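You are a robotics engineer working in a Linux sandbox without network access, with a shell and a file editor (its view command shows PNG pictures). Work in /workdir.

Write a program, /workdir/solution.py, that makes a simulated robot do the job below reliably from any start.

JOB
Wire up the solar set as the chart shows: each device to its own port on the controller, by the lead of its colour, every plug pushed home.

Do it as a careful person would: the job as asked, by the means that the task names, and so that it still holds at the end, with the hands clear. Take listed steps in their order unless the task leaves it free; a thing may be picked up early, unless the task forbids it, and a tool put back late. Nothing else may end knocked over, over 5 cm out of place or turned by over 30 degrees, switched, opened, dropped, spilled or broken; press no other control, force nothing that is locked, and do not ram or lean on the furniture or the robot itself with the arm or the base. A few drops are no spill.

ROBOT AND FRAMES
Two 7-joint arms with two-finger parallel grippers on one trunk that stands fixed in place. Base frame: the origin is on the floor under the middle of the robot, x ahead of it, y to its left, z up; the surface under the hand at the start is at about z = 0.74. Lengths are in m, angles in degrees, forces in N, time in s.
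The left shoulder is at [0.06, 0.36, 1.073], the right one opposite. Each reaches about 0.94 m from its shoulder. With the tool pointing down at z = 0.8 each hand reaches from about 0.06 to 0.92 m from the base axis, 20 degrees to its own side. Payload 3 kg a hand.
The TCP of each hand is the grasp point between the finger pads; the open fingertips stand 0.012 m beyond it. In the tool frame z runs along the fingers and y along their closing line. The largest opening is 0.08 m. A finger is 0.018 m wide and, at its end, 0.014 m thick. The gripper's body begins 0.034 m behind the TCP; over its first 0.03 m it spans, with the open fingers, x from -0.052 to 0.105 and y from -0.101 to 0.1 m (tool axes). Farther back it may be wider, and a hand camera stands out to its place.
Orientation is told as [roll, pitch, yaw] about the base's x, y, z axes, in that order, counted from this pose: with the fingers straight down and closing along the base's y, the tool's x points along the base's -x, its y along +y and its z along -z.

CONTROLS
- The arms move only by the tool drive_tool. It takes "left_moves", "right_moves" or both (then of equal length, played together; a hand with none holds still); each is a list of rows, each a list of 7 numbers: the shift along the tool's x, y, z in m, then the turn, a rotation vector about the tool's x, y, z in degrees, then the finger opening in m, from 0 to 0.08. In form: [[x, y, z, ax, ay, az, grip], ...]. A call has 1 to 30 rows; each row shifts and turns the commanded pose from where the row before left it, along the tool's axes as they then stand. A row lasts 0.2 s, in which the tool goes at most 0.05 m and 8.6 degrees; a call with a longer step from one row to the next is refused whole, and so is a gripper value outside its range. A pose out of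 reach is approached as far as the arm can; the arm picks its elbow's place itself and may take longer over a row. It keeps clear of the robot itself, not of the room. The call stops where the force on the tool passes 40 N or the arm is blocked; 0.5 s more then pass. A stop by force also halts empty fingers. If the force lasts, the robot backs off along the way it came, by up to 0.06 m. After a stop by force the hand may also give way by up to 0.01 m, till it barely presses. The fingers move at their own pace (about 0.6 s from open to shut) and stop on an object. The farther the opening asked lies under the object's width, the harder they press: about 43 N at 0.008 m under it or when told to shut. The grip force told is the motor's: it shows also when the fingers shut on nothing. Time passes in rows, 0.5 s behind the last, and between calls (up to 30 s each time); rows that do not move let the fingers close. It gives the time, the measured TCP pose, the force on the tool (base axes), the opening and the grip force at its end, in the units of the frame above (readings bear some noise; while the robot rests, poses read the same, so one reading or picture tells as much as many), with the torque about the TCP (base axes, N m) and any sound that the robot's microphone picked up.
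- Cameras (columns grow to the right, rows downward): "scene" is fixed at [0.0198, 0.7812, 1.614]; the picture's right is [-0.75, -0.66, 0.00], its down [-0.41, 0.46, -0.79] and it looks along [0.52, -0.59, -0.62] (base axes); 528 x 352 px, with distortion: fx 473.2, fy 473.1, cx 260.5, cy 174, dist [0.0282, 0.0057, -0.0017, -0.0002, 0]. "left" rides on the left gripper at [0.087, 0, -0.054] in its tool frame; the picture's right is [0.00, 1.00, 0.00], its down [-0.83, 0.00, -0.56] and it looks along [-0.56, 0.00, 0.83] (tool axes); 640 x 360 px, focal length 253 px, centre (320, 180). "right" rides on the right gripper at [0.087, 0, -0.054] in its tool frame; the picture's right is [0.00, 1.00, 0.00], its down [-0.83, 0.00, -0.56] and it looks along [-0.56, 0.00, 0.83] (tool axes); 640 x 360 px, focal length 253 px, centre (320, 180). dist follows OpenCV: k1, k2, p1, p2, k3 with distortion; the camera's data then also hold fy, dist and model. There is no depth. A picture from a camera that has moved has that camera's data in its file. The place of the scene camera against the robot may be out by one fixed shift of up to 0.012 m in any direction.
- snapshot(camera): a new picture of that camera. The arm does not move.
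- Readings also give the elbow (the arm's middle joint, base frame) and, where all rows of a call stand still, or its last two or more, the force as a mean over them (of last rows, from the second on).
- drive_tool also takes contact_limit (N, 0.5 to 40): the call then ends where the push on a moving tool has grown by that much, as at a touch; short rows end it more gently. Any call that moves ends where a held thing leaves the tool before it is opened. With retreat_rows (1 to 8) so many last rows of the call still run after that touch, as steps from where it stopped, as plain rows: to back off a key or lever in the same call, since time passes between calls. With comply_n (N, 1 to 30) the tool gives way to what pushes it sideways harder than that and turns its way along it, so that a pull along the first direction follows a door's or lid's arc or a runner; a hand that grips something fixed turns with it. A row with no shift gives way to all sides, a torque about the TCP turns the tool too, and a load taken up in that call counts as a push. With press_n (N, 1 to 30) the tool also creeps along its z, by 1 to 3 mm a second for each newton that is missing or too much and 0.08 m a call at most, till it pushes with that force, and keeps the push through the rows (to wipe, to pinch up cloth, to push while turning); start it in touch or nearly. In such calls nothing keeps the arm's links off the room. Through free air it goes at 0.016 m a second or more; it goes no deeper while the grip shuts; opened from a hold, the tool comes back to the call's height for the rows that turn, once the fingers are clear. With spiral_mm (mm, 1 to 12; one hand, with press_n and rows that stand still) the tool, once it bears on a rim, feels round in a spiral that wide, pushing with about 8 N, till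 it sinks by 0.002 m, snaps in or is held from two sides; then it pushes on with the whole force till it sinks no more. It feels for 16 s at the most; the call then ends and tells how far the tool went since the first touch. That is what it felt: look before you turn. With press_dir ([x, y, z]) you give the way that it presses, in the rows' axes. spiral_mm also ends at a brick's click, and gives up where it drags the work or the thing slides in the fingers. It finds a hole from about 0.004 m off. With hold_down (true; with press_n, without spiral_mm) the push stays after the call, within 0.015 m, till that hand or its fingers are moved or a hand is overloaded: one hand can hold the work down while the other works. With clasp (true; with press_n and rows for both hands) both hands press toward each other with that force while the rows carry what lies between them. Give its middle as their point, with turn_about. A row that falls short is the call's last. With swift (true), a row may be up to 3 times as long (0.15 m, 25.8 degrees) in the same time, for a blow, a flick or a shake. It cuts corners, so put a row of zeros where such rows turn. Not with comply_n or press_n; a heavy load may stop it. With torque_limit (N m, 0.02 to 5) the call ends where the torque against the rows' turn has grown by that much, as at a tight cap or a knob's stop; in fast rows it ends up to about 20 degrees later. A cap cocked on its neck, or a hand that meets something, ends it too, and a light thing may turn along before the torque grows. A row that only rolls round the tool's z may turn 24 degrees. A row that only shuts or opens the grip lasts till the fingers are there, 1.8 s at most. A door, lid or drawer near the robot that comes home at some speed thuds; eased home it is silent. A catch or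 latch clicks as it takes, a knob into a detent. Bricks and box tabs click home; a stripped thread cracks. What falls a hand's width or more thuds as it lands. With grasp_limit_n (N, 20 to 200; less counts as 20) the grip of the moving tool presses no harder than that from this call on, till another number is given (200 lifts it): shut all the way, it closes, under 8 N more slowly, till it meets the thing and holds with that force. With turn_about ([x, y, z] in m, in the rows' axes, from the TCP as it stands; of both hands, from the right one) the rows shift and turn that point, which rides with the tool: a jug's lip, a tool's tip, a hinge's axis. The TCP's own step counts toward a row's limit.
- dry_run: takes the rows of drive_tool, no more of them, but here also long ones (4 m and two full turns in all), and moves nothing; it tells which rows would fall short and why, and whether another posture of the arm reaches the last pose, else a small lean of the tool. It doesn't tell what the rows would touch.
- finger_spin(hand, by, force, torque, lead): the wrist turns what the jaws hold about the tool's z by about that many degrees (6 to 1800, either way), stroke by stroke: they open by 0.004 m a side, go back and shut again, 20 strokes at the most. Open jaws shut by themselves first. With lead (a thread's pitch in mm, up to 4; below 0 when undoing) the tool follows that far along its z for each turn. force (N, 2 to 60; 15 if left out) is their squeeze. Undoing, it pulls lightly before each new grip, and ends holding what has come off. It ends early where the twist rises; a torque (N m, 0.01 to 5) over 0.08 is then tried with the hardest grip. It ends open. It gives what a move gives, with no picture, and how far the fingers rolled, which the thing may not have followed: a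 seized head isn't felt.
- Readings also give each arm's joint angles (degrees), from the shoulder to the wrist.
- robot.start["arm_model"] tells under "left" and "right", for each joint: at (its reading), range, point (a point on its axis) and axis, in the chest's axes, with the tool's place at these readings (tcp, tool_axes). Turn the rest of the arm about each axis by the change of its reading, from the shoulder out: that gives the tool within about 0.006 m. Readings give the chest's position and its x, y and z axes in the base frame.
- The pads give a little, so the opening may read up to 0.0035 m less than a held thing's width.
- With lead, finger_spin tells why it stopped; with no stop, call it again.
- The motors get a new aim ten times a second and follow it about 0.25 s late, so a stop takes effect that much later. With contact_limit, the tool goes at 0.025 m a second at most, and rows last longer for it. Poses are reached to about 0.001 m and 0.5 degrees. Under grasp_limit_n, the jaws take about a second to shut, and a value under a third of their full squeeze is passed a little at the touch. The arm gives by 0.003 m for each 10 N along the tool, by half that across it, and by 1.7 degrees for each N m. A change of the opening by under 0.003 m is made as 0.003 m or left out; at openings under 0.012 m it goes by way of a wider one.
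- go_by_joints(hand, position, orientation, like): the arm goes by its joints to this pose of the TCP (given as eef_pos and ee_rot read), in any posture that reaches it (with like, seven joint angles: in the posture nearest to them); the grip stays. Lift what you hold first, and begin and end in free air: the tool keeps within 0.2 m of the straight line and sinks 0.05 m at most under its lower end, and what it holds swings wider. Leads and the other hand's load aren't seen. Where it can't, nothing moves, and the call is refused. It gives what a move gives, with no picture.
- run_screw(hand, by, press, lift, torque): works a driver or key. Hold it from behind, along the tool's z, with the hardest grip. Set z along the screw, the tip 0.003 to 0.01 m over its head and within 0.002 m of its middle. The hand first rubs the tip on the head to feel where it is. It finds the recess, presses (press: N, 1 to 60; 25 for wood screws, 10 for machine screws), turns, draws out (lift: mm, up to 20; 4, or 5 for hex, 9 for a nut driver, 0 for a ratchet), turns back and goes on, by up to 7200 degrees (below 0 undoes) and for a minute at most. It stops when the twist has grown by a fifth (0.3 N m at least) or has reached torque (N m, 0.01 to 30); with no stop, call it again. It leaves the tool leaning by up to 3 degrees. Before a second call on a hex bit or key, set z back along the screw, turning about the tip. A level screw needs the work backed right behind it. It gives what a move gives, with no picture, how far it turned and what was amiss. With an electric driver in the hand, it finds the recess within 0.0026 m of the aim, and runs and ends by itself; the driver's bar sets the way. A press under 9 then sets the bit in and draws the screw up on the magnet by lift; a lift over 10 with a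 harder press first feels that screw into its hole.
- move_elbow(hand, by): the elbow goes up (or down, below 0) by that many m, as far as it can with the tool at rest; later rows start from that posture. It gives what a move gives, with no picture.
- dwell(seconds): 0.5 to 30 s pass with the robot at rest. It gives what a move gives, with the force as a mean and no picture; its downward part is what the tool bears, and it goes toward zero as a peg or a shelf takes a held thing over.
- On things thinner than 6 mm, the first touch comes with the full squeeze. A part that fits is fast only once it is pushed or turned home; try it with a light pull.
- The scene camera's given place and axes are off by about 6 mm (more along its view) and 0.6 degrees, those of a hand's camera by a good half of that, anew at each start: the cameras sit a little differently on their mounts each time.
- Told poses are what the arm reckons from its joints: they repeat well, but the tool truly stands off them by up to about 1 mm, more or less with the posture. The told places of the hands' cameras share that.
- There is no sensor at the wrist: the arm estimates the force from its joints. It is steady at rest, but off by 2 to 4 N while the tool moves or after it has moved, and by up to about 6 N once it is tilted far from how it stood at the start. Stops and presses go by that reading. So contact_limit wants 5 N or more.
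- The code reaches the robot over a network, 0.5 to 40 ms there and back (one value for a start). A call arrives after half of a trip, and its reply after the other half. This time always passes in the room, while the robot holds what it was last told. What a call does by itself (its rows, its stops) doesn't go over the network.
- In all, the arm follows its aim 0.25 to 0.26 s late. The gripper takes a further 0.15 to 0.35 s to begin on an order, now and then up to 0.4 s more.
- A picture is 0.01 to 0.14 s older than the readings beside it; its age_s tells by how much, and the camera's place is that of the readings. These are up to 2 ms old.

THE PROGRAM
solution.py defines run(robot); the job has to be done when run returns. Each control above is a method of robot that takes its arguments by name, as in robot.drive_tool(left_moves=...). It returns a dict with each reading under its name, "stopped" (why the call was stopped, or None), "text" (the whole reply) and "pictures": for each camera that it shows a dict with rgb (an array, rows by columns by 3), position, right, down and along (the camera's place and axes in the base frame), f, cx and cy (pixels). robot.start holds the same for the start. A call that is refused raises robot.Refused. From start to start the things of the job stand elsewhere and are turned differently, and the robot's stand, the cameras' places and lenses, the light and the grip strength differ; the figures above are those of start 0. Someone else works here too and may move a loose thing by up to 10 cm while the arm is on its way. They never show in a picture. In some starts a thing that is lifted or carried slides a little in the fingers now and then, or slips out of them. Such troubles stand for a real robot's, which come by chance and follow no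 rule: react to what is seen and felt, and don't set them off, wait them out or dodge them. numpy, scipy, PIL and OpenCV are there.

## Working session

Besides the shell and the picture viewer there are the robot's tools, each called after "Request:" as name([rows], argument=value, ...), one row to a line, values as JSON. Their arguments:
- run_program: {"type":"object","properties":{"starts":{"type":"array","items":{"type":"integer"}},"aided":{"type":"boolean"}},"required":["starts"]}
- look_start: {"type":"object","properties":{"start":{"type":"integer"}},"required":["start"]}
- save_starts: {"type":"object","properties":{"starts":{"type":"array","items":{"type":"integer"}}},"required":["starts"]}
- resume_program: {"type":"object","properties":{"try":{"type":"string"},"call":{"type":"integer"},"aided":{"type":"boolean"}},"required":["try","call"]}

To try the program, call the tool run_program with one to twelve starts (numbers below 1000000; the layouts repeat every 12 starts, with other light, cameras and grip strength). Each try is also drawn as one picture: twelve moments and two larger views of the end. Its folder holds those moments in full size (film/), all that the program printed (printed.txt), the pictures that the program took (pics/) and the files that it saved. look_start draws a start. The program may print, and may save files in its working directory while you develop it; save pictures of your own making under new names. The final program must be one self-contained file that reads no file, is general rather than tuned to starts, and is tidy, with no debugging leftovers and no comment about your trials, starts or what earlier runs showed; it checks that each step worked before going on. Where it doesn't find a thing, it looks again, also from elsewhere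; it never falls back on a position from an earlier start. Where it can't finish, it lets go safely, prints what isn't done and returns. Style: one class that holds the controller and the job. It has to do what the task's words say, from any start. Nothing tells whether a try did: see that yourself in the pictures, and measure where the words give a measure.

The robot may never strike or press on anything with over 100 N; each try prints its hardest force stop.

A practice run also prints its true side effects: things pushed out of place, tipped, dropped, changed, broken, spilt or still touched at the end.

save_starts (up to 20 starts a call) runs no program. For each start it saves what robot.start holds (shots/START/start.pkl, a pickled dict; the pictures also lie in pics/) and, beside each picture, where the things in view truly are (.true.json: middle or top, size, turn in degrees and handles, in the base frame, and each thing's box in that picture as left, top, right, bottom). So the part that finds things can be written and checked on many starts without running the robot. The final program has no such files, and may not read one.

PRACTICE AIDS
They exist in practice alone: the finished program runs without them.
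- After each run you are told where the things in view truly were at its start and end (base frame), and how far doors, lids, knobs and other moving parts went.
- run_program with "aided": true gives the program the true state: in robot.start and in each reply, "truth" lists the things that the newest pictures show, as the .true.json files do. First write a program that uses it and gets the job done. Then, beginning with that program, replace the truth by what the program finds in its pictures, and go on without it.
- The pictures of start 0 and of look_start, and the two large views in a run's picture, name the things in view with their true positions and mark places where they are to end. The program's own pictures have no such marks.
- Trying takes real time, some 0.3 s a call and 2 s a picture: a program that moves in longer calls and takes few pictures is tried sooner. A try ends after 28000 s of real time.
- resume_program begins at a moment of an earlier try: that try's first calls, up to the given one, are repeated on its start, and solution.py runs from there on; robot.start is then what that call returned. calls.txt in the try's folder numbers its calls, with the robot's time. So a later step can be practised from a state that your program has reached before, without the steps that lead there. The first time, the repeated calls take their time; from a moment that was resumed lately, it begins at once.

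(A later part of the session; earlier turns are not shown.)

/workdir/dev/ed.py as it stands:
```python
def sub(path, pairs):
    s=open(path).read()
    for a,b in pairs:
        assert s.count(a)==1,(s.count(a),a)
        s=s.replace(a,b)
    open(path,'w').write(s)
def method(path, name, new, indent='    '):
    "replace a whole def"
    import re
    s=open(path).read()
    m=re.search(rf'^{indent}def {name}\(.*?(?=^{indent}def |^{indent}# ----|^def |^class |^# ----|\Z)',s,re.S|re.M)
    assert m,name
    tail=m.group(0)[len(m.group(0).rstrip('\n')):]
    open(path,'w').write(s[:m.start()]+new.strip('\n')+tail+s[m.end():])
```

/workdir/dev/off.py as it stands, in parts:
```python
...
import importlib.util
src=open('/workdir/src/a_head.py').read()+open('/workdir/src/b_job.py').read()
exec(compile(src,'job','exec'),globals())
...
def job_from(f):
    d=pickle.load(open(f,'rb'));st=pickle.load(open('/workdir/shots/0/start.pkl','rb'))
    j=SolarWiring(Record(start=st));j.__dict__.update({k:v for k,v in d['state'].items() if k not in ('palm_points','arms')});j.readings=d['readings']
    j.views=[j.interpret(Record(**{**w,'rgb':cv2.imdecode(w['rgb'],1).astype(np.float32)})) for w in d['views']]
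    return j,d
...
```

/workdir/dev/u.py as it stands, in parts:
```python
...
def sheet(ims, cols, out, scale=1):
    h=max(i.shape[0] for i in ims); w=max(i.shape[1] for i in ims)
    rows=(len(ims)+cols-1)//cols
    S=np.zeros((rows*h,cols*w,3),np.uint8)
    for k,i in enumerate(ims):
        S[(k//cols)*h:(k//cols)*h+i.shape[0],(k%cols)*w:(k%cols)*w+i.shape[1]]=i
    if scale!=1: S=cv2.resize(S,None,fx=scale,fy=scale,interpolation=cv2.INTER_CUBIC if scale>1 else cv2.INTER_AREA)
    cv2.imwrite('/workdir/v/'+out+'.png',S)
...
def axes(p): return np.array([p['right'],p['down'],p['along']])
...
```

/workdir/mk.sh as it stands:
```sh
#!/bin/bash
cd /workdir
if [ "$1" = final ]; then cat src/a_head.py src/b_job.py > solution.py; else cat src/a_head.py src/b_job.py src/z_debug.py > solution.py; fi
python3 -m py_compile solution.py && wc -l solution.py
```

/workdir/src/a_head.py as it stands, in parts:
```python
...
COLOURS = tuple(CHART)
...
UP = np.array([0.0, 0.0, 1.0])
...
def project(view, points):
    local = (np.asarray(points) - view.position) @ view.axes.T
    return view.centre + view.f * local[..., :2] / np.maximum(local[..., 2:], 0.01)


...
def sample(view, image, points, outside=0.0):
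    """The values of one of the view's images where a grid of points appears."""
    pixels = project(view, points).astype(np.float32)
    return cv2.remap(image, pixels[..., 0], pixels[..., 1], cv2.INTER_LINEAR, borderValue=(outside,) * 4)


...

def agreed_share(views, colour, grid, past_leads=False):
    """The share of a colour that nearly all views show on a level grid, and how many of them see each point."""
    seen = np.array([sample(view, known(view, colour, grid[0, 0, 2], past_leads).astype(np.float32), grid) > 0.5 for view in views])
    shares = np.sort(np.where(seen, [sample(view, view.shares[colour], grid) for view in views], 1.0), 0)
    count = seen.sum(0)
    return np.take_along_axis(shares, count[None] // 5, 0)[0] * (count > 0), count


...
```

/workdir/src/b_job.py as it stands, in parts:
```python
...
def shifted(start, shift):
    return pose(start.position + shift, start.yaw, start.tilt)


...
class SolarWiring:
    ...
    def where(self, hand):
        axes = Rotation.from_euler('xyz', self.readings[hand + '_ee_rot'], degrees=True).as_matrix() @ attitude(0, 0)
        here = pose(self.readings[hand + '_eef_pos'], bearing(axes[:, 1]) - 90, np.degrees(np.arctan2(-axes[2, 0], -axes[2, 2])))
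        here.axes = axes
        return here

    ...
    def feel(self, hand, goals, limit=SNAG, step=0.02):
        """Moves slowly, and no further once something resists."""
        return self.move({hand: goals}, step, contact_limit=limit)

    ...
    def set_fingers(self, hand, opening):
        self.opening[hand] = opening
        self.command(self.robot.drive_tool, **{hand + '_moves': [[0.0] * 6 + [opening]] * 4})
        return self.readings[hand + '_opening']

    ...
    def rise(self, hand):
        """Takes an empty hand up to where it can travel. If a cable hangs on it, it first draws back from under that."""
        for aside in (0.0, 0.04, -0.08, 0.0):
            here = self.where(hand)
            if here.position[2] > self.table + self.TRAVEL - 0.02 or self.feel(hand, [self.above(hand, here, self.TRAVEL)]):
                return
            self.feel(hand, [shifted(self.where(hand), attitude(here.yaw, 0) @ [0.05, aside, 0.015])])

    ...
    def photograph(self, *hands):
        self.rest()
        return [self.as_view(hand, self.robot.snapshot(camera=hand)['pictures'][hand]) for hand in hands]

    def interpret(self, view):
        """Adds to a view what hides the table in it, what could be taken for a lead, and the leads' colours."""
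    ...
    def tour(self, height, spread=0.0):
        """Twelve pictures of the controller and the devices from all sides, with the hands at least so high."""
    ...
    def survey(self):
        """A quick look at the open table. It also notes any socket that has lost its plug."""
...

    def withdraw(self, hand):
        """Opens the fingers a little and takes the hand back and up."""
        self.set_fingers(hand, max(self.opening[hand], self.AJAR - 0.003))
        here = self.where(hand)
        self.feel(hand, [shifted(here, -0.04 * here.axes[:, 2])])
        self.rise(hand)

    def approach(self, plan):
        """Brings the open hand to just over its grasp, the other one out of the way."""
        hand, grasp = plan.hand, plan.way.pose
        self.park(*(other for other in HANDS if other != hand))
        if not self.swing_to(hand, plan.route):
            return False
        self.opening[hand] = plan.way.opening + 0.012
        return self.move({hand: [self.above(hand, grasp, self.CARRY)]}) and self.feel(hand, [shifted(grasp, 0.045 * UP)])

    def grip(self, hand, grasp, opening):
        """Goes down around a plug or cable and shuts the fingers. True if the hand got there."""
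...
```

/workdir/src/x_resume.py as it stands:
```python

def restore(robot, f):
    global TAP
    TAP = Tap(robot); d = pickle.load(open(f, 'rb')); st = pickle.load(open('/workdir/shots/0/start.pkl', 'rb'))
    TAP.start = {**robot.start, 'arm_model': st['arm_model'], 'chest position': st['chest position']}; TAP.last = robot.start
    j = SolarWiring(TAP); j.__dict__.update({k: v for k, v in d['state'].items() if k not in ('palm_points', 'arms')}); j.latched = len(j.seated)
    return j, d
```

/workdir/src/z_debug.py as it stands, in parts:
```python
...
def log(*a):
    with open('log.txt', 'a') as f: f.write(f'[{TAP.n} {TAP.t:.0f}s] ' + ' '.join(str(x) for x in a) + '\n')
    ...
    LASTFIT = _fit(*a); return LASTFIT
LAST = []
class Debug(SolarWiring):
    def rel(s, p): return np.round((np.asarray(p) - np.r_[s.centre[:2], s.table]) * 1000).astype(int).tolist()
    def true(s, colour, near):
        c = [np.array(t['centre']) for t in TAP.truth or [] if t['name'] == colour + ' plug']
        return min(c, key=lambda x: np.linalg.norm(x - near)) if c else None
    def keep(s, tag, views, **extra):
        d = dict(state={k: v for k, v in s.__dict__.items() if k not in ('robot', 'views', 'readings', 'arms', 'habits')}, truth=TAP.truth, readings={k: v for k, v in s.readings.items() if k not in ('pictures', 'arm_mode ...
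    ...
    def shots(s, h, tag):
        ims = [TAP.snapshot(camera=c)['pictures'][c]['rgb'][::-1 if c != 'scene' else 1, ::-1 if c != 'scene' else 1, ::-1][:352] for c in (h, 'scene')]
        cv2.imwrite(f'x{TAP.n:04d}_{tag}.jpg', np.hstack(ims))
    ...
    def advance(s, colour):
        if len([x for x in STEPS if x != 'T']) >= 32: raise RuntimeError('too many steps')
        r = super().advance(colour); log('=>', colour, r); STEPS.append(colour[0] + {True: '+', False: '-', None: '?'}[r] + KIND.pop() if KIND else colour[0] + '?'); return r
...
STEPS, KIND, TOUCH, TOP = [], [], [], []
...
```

View /workdir/v/a.png

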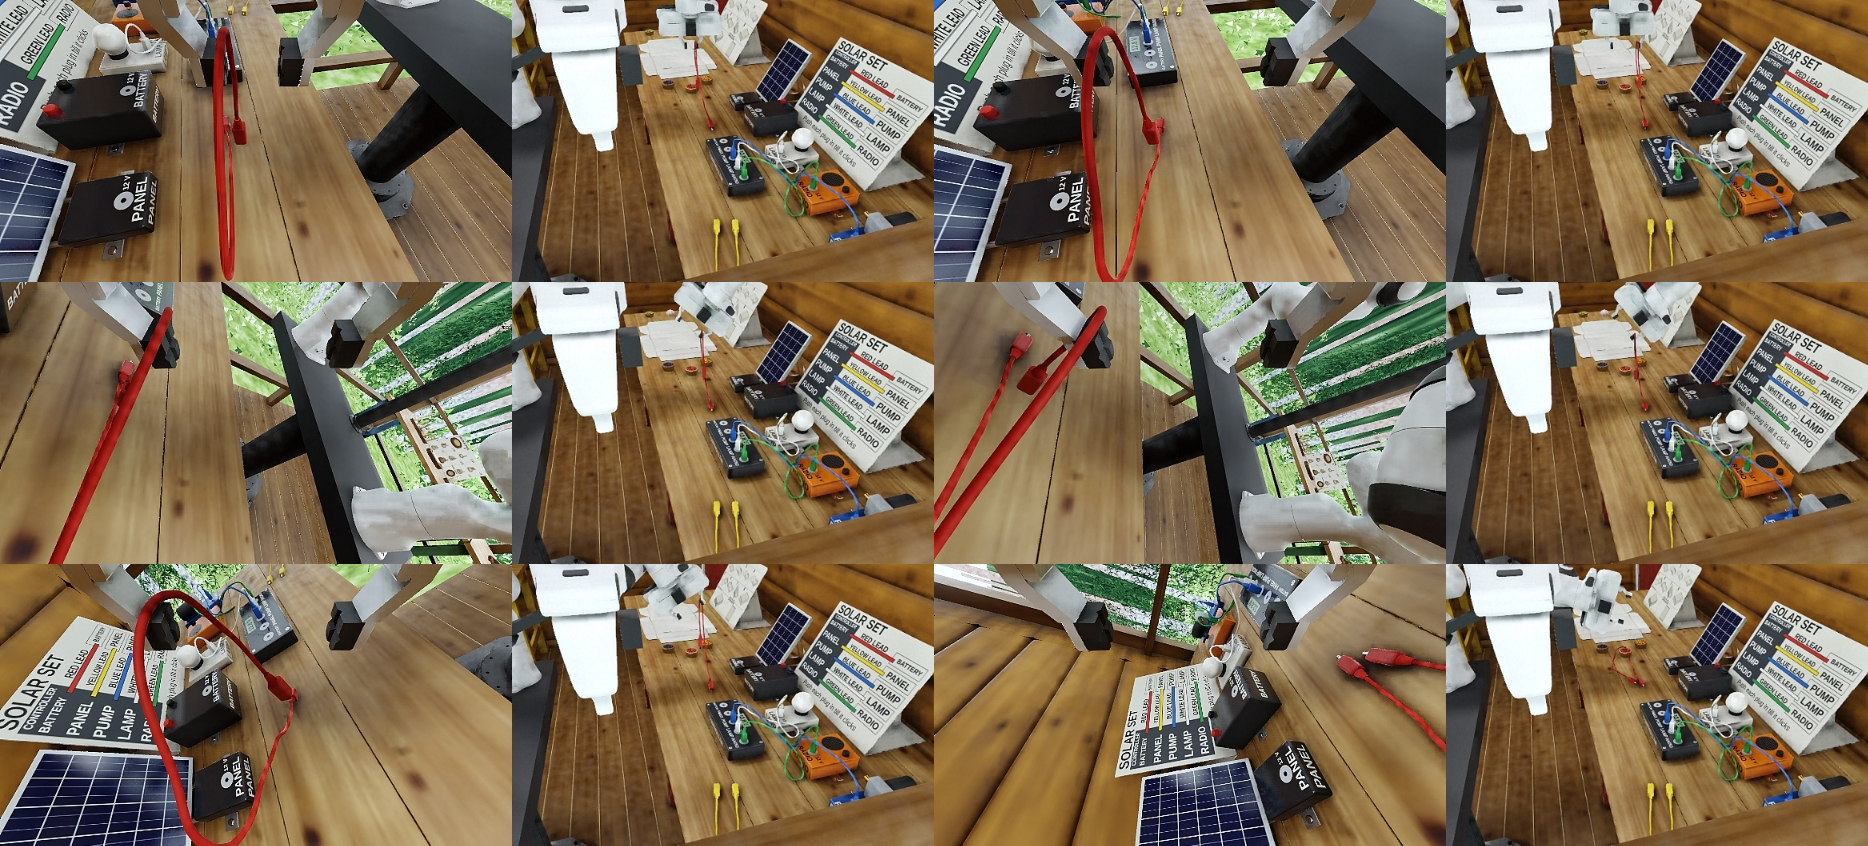

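```bash
cd /workdir && cat > /tmp/exp.py <<'E'

def pads(v):
    face=np.array([[(0.009,side*(v.opening/2+y),z) for y in np.linspace(0.001,0.004,4) for z in np.linspace(-0.01,0.006,9)] for side in (1,-1)])
    return v.tool.position+face@v.tool.axes.T
def run(robot):
    j,d=restore(robot,'/workdir/runs/018_start34/k0383_survey.pkl')
    h='left'; j.opening[h]=0.027
    def look(tag):
        v=j.interpret(*j.photograph(h)); n=np.array([(sample(v,v.shares[c],pads(v))>0.5).sum(1) for c in COLOURS]); print(tag,j.rel(j.where(h).position),n.tolist(),j.readings['stopped']); j.shots(h,tag); return n.max(0)
    n=look('a'); top=j.where(h); side=(1,-1)[n.argmax()]
    low=shifted(top,UP*(j.table+0.02-top.position[2]))
    j.feel(h,[low],8); look('low')
    j.set_fingers(h,0.05); look('open')
    j.feel(h,[shifted(low,low.axes[:,1]*side*0.025)],8); look('aside')
    j.feel(h,[shifted(j.where(h),UP*0.05)],8); look('up')
    j.rise(h); look('top')
E
cat src/a_head.py src/b_job.py src/z_debug.py src/x_resume.py /tmp/exp.py > solution.py; python3 -m py_compile solution.py
```

```text
(no output)
```

Request:
resume_program(try="018_start34", call=396)

```text
start 34: the program ran to its end; ended at 1075 s after 29 calls; force stops 0; side effects: none; picture: runs/022_start34/film.png
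truly, at the start (base frame, m): red lead middle [0.607, 0.189, 0.744]; red plug middle [0.636, 0.051, 0.748], turned -69.0 degrees; red plug middle [0.676, 0.048, 0.747], turned 112.0 degrees; yellow lead middle [0.546, -0.481, 0.743]; yellow plug middle [0.569, -0.333, 0.747], turned 73.0 degrees; yellow plug middle [0.611, -0.346, 0.747], turned 41.0 degrees; blue lead middle [0.731, 0.188, 0.743]; blue plug middle [0.712, 0.039, 0.747], turned 78.0 degrees; blue plug middle [0.755, 0.04, 0.747], turned 66.0 degrees; white lead middle [0.638, -0.349, 0.743]; white plug middle [0.551, -0.224, 0.747], turned 120.0 degrees; white plug middle [0.594, -0.217, 0.747], turned 83.0 degrees; green lead middle [0.624, 0.155, 0.744]; green plug middle [0.541, 0.021, 0.747], turned -5.0 degrees; green plug middle [0.59, 0.018, 0.747], turned -9.0 degrees; lingonberry tartlet middle [0.675, 0.38, 0.752], turned -43.0 degrees
truly, at the end (base frame, m): red lead middle [0.673, 0.251, 0.759]; red plug middle [0.64, 0.111, 0.747], turned -20.0 degrees; red plug middle [0.676, 0.103, 0.747], turned -2.0 degrees; yellow lead middle [0.546, -0.481, 0.743]; yellow plug middle [0.569, -0.333, 0.747], turned 71.0 degrees; yellow plug middle [0.609, -0.346, 0.747], turned 65.0 degrees; blue lead middle [0.766, -0.298, 0.829]; blue plug middle [0.82, -0.48, 0.782], turned -70.0 degrees; blue plug middle [0.675, -0.13, 0.792], turned 86.0 degrees; white lead middle [0.786, -0.151, 0.791]; white plug middle [0.675, -0.174, 0.793], turned 49.0 degrees; white plug middle [0.82, -0.131, 0.785], turned 60.0 degrees; green lead middle [0.767, -0.288, 0.798]; green plug middle [0.675, -0.218, 0.792], turned 178.0 degrees; green plug middle [0.82, -0.31, 0.798], turned 40.0 degrees; lingonberry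 tartlet middle [0.676, 0.387, 0.752], turned -49.0 degrees
a [-23, 379, 234] [[27, 0], [0, 0], [0, 0], [0, 0], [0, 0]] None
low [-22, 378, 21] [[0, 0], [0, 0], [0, 0], [0, 0], [0, 0]] None
open [-22, 378, 21] [[3, 0], [0, 0], [0, 0], [0, 0], [0, 0]] None
aside [2, 374, 20] [[0, 0], [0, 0], [0, 0], [0, 0], [0, 0]] None
up [1, 374, 70] [[0, 0], [0, 0], [0, 0], [0, 0], [0, 0]] None
top [1, 374, 235] [[0, 0], [0, 0], [0, 0], [0, 0], [0, 0]] None
```

```bash
cd /workdir/dev && python3 - <<'E'
import cv2,glob
from u import sheet
fs=sorted(glob.glob('/workdir/runs/022_start34/x*.jpg'))
sheet([cv2.imread(f)[:,:640] for f in fs],3,'a')
E
```

```text
(no output)
```

View /workdir/v/a.png

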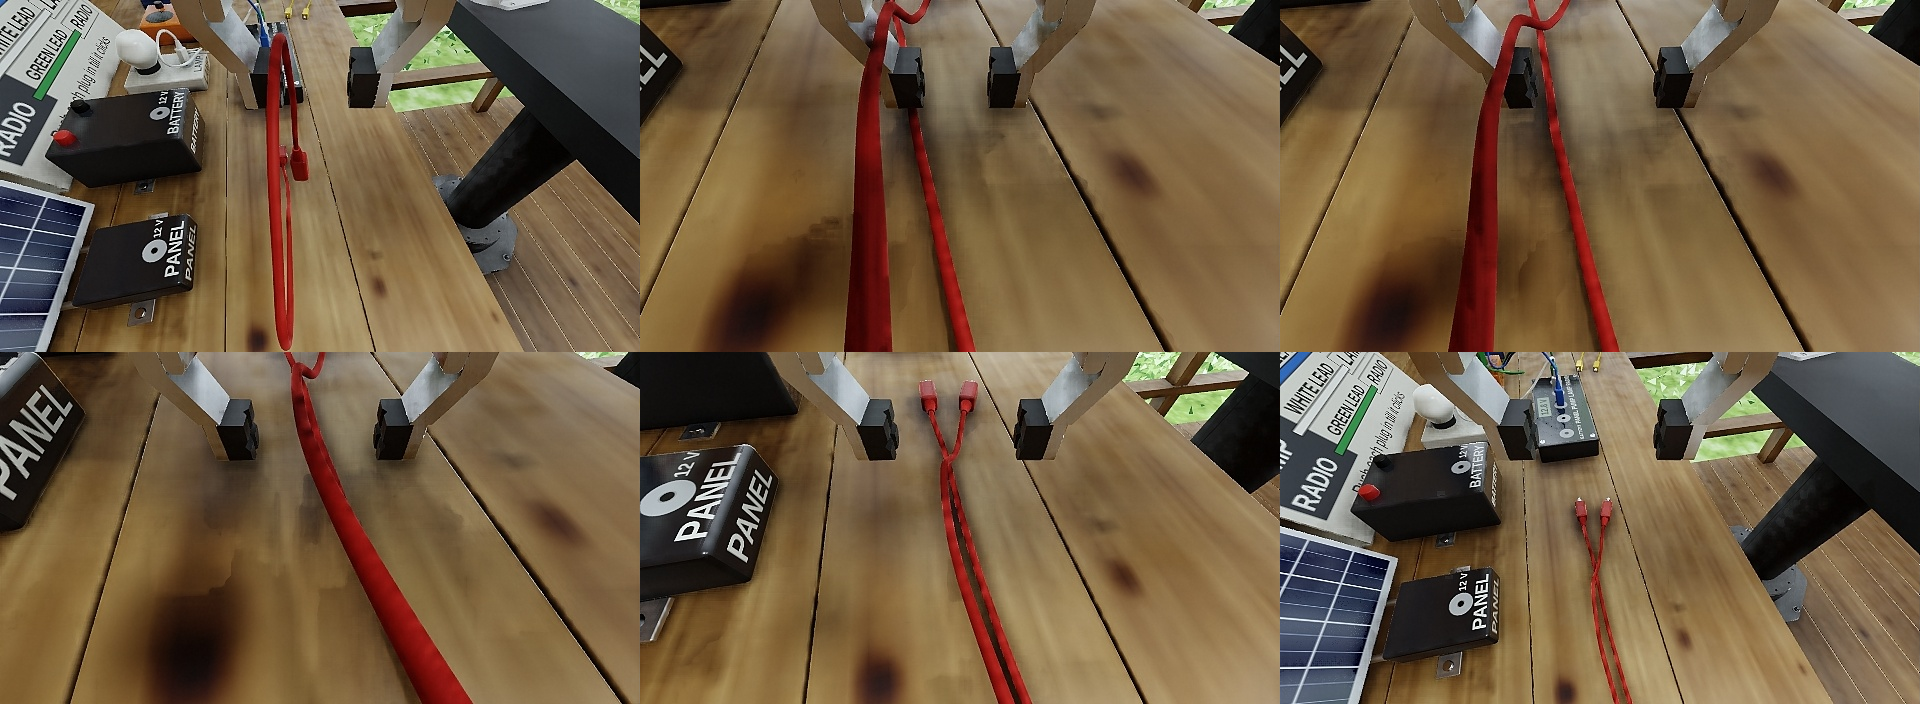

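```bash
cd /workdir/dev && export OMP_NUM_THREADS=1 OPENBLAS_NUM_THREADS=1 && python3 - <<'E'
from ed import *
method('/workdir/src/b_job.py','withdraw','''
    def withdraw(self, hand):
        """Opens the fingers a little and takes the hand back and up. A cable that comes along on a finger is laid down again."""
        self.set_fingers(hand, max(self.opening[hand], self.AJAR - 0.003))
        here = self.where(hand)
        back = shifted(here, -0.04 * here.axes[:, 2])
        self.feel(hand, [back])
        self.rise(hand)
        for aside in (0.025, 0.04):
            side = hooked_finger(self.interpret(*self.photograph(hand)))
            if not side:
                return
            self.opening[hand] = 0.05
            self.feel(hand, [back, here] if here.position[2] < self.table + 0.03 else [back], 8)
            self.feel(hand, [shifted(self.where(hand), side * aside * here.axes[:, 1])], 8)
            self.rise(hand)
''')
sub('/workdir/src/a_head.py',[
('''def agreed_share(''','''def hooked_finger(view):
    """The side (1 or -1 along the tool's y) of a finger with a cable in front of its dark pad, or 0."""
    face = np.array(list(itertools.product([0.009], view.opening / 2 + np.linspace(0.001, 0.004, 4), np.linspace(-0.01, 0.006, 9))))
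    faces = view.tool.position + np.array([face, face * [1, -1, 1]]) @ view.tool.axes.T
    hidden = np.max([(sample(view, share, faces) > 0.5).mean(1) for share in view.shares.values()], 0)
    return (1, -1)[hidden.argmax()] if hidden.max() > 0.15 else 0


def agreed_share(''')])
sub('/workdir/src/z_debug.py',[
('''LAST = []
''','''LAST = []
_hooked = hooked_finger
def hooked_finger(v):
    r = _hooked(v)
    if r: log('   HOOKED', r); STEPS.append('H'); cv2.imwrite(f'x{TAP.n:04d}_hooked.jpg', v.rgb[::-1, ::-1, ::-1])
    return r
'''),("if x != 'T'","if x not in 'TH'")])
E
cat > h1.py <<'E'
from off import *
from multiprocessing import Pool
def one(f):
    try: j,d=job_from(f)
    except Exception as e: return None
    return f,[hooked_finger(v) for v in j.views]
if __name__=='__main__':
    fs=sorted(glob.glob('/workdir/runs/01[0-9]_*/k*survey.pkl')+glob.glob('/workdir/runs/009_*/k*survey.pkl')+glob.glob('/workdir/runs/0*/k*tour.pkl')+glob.glob('/workdir/runs/018*/k*takefail.pkl'))
    with Pool(2) as p: R=[r for r in p.map(one,fs,8) if r]
    print(len(R))
    for f,a in R:
        if any(a): print(f,a)
E
python3 h1.py; cd ..; ./mk.sh
```

```text
667
/workdir/runs/009_start3/k0353_survey.pkl [0, 0, 0, -1]
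/workdir/runs/009_start5/k0239_survey.pkl [0, -1, 0, 0]
/workdir/runs/009_start5/k0886_survey.pkl [0, 1, 0, 0]
/workdir/runs/018_start31/k0064_survey.pkl [0, 0, 0, -1]
/workdir/runs/018_start31/k0099_survey.pkl [0, 0, 0, -1]
/workdir/runs/018_start31/k0157_survey.pkl [0, 0, 0, -1]
/workdir/runs/018_start31/k0192_survey.pkl [0, -1, 0, 0]
/workdir/runs/018_start31/k0231_survey.pkl [0, 0, 0, -1]
/workdir/runs/018_start31/k0266_survey.pkl [0, -1, 0, 0]
/workdir/runs/018_start31/k0292_survey.pkl [0, -1, 0, 0]
/workdir/runs/018_start31/k0328_survey.pkl [0, 0, 0, -1]
/workdir/runs/018_start31/k0363_survey.pkl [0, -1, 0, 0]
/workdir/runs/018_start31/k0398_survey.pkl [0, -1, 0, 0]
/workdir/runs/018_start31/k0433_survey.pkl [0, 0, 0, -1]
/workdir/runs/018_start31/k0459_survey.pkl [0, 0, 0, -1]
/workdir/runs/018_start31/k0494_survey.pkl [0, -1, 0, 0]
/workdir/runs/018_start34/k0226_survey.pkl [0, 0, 0, -1]
/workdir/runs/018_start34/k0406_survey.pkl [1, 0, 0, 0]
/workdir/runs/018_start34/k0428_survey.pkl [1, 0, 0, 0]
/workdir/runs/018_start35/k0693_survey.pkl [0, -1, 0, 0]
1459 solution.py
```

```bash
cd /workdir/dev && export OMP_NUM_THREADS=1 OPENBLAS_NUM_THREADS=1 && cat > h2.py <<'E'
from off import *
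ims=[]
for f,k in (('009_start3/k0353',3),('009_start5/k0886',1),('018_start31/k0064',3),('018_start31/k0192',1),('018_start34/k0226',3),('018_start35/k0693',1)):
    j,d=job_from(f'/workdir/runs/{f}_survey.pkl');view=j.views[k]
    face = np.array(list(itertools.product([0.009], view.opening / 2 + np.linspace(0.001, 0.004, 4), np.linspace(-0.01, 0.006, 9))))
    faces = view.tool.position + np.array([face, face * [1, -1, 1]]) @ view.tool.axes.T
    print(f,[(sample(view, share, faces) > 0.5).sum(1).tolist() for share in view.shares.values()],view.opening)
    im=cv2.resize(np.clip(view.rgb,0,255).astype(np.uint8),None,fx=2,fy=2)
    for p in project(view,faces.reshape(-1,3)): im[int(p[1]*2),int(p[0]*2)]=(255,0,255)
    ims.append(np.ascontiguousarray(im[::-1,::-1,::-1][:280,280:1000]))
sheet(ims,3,'a')
E
python3 h2.py
```

```text
009_start3/k0353 [[0, 0], [0, 6], [0, 0], [0, 0], [0, 0]] 0.08
009_start5/k0886 [[0, 0], [0, 0], [0, 0], [8, 0], [0, 0]] 0.0798
018_start31/k0064 [[0, 0], [0, 0], [0, 0], [0, 0], [1, 6]] 0.08
018_start31/k0192 [[0, 0], [0, 0], [0, 0], [0, 0], [1, 6]] 0.08
018_start34/k0226 [[0, 0], [0, 0], [0, 0], [0, 0], [0, 6]] 0.0794
018_start35/k0693 [[0, 0], [0, 0], [0, 8], [0, 0], [0, 0]] 0.08
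```

View /workdir/v/a.png

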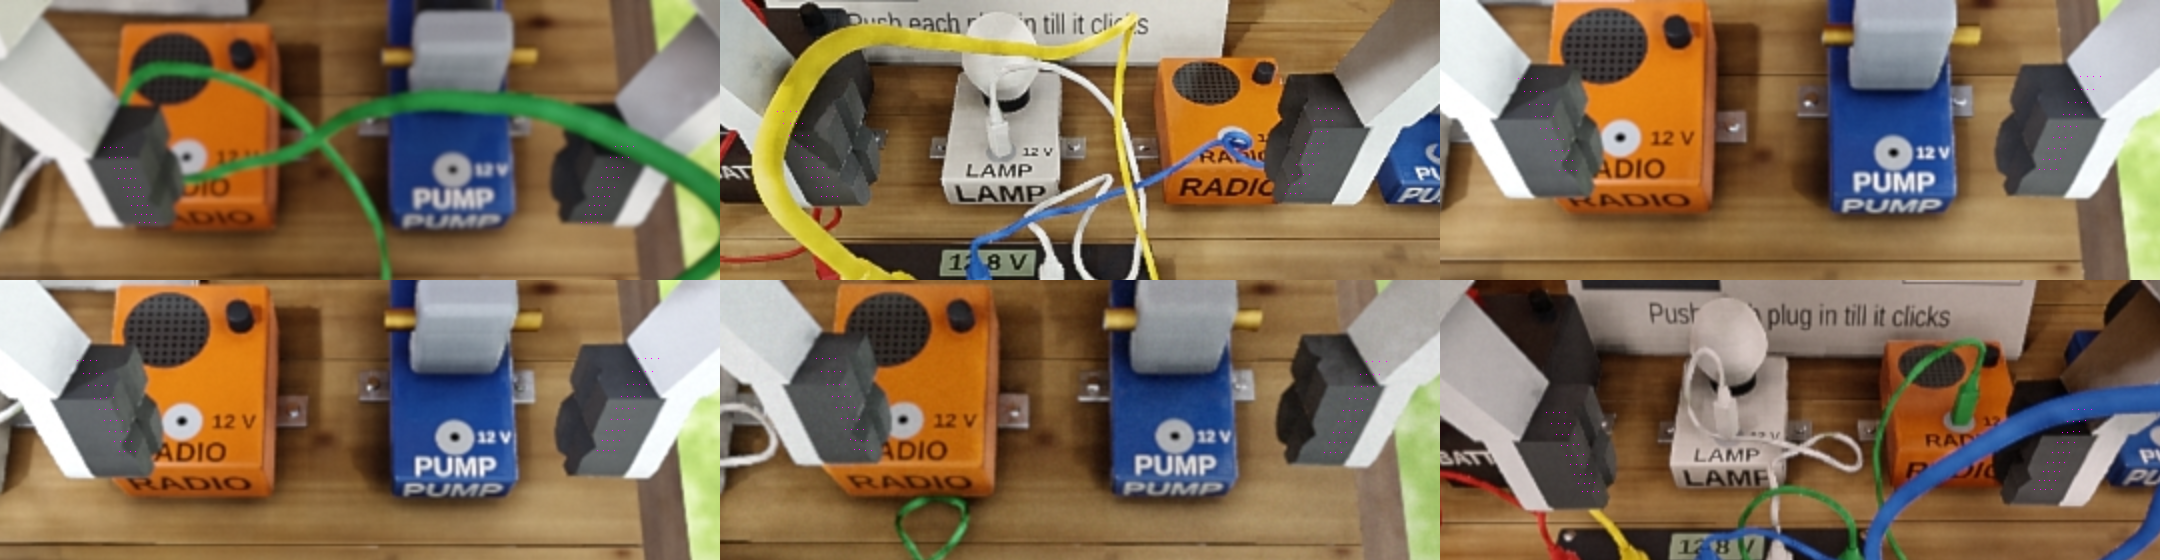

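```bash
cd /workdir/dev && export OMP_NUM_THREADS=1 OPENBLAS_NUM_THREADS=1 && python3 - <<'E'
from ed import *
sub('/workdir/src/a_head.py',[
('''    hidden = np.max([(sample(view, share, faces) > 0.5).mean(1) for share in view.shares.values()], 0)
    return (1, -1)[hidden.argmax()] if hidden.max() > 0.15 else 0''','''    hidden = (sample(view, sum(view.shares.values()) * (view.rgb.max(2) > 85), faces) > 0.5).mean(1)
    return (1, -1)[hidden.argmax()] if hidden.max() > 0.15 else 0''')])
E
python3 h1.py; cd ..; ./mk.sh
```

```text
667
/workdir/runs/009_start5/k0239_survey.pkl [0, -1, 0, 0]
/workdir/runs/009_start5/k0886_survey.pkl [0, 1, 0, 0]
/workdir/runs/018_start31/k0064_survey.pkl [0, 0, 0, -1]
/workdir/runs/018_start31/k0099_survey.pkl [0, 0, 0, -1]
/workdir/runs/018_start31/k0157_survey.pkl [0, 0, 0, -1]
/workdir/runs/018_start31/k0192_survey.pkl [0, -1, 0, 0]
/workdir/runs/018_start31/k0231_survey.pkl [0, 0, 0, -1]
/workdir/runs/018_start31/k0266_survey.pkl [0, -1, 0, 0]
/workdir/runs/018_start31/k0292_survey.pkl [0, -1, 0, 0]
/workdir/runs/018_start31/k0328_survey.pkl [0, 0, 0, -1]
/workdir/runs/018_start31/k0363_survey.pkl [0, -1, 0, 0]
/workdir/runs/018_start31/k0398_survey.pkl [0, -1, 0, 0]
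/workdir/runs/018_start31/k0433_survey.pkl [0, 0, 0, -1]
/workdir/runs/018_start31/k0459_survey.pkl [0, 0, 0, -1]
/workdir/runs/018_start31/k0494_survey.pkl [0, -1, 0, 0]
/workdir/runs/018_start34/k0226_survey.pkl [0, 0, 0, -1]
/workdir/runs/018_start34/k0406_survey.pkl [1, 0, 0, 0]
/workdir/runs/018_start34/k0428_survey.pkl [1, 0, 0, 0]
/workdir/runs/018_start35/k0693_survey.pkl [0, -1, 0, 0]
1459 solution.py
```

```bash
cd /workdir/dev && export OMP_NUM_THREADS=1 OPENBLAS_NUM_THREADS=1 && python3 - <<'E'
from ed import *
method('/workdir/src/a_head.py','hooked_finger','''
def hooked_finger(view):
    """The side (1 or -1 along the tool's y) of a finger with a cable in front of its dark pad, or 0. Above the pad it is white."""
    face = np.array(list(itertools.product([0.009], view.opening / 2 + np.linspace(0.001, 0.004, 4), np.linspace(-0.012, 0.006, 10))))
    faces = view.tool.position + np.array([face, face * [1, -1, 1]]) @ view.tool.axes.T
    hidden = np.max([((sample(view, share, faces) > 0.5) & (colour != 'white' or face[:, 2] > -0.005)).mean(1)
                     for colour, share in view.shares.items()], 0)
    return (1, -1)[hidden.argmax()] if hidden.max() > 0.12 else 0
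''',indent='')
E
python3 h1.py; cd ..; ./mk.sh
```

```text
667
/workdir/runs/009_start3/k0353_survey.pkl [0, 0, 0, -1]
/workdir/runs/009_start5/k0239_survey.pkl [0, -1, 0, 0]
/workdir/runs/009_start5/k0286_survey.pkl [0, 0, 0, -1]
/workdir/runs/009_start5/k0294_survey.pkl [0, -1, 0, -1]
/workdir/runs/009_start5/k0302_survey.pkl [0, -1, 0, -1]
/workdir/runs/009_start5/k0886_survey.pkl [0, 1, 0, 0]
/workdir/runs/018_start34/k0406_survey.pkl [1, 0, 1, 0]
/workdir/runs/018_start34/k0428_survey.pkl [1, 0, 0, 0]
/workdir/runs/018_start35/k0693_survey.pkl [0, -1, 0, 0]
1460 solution.py
```

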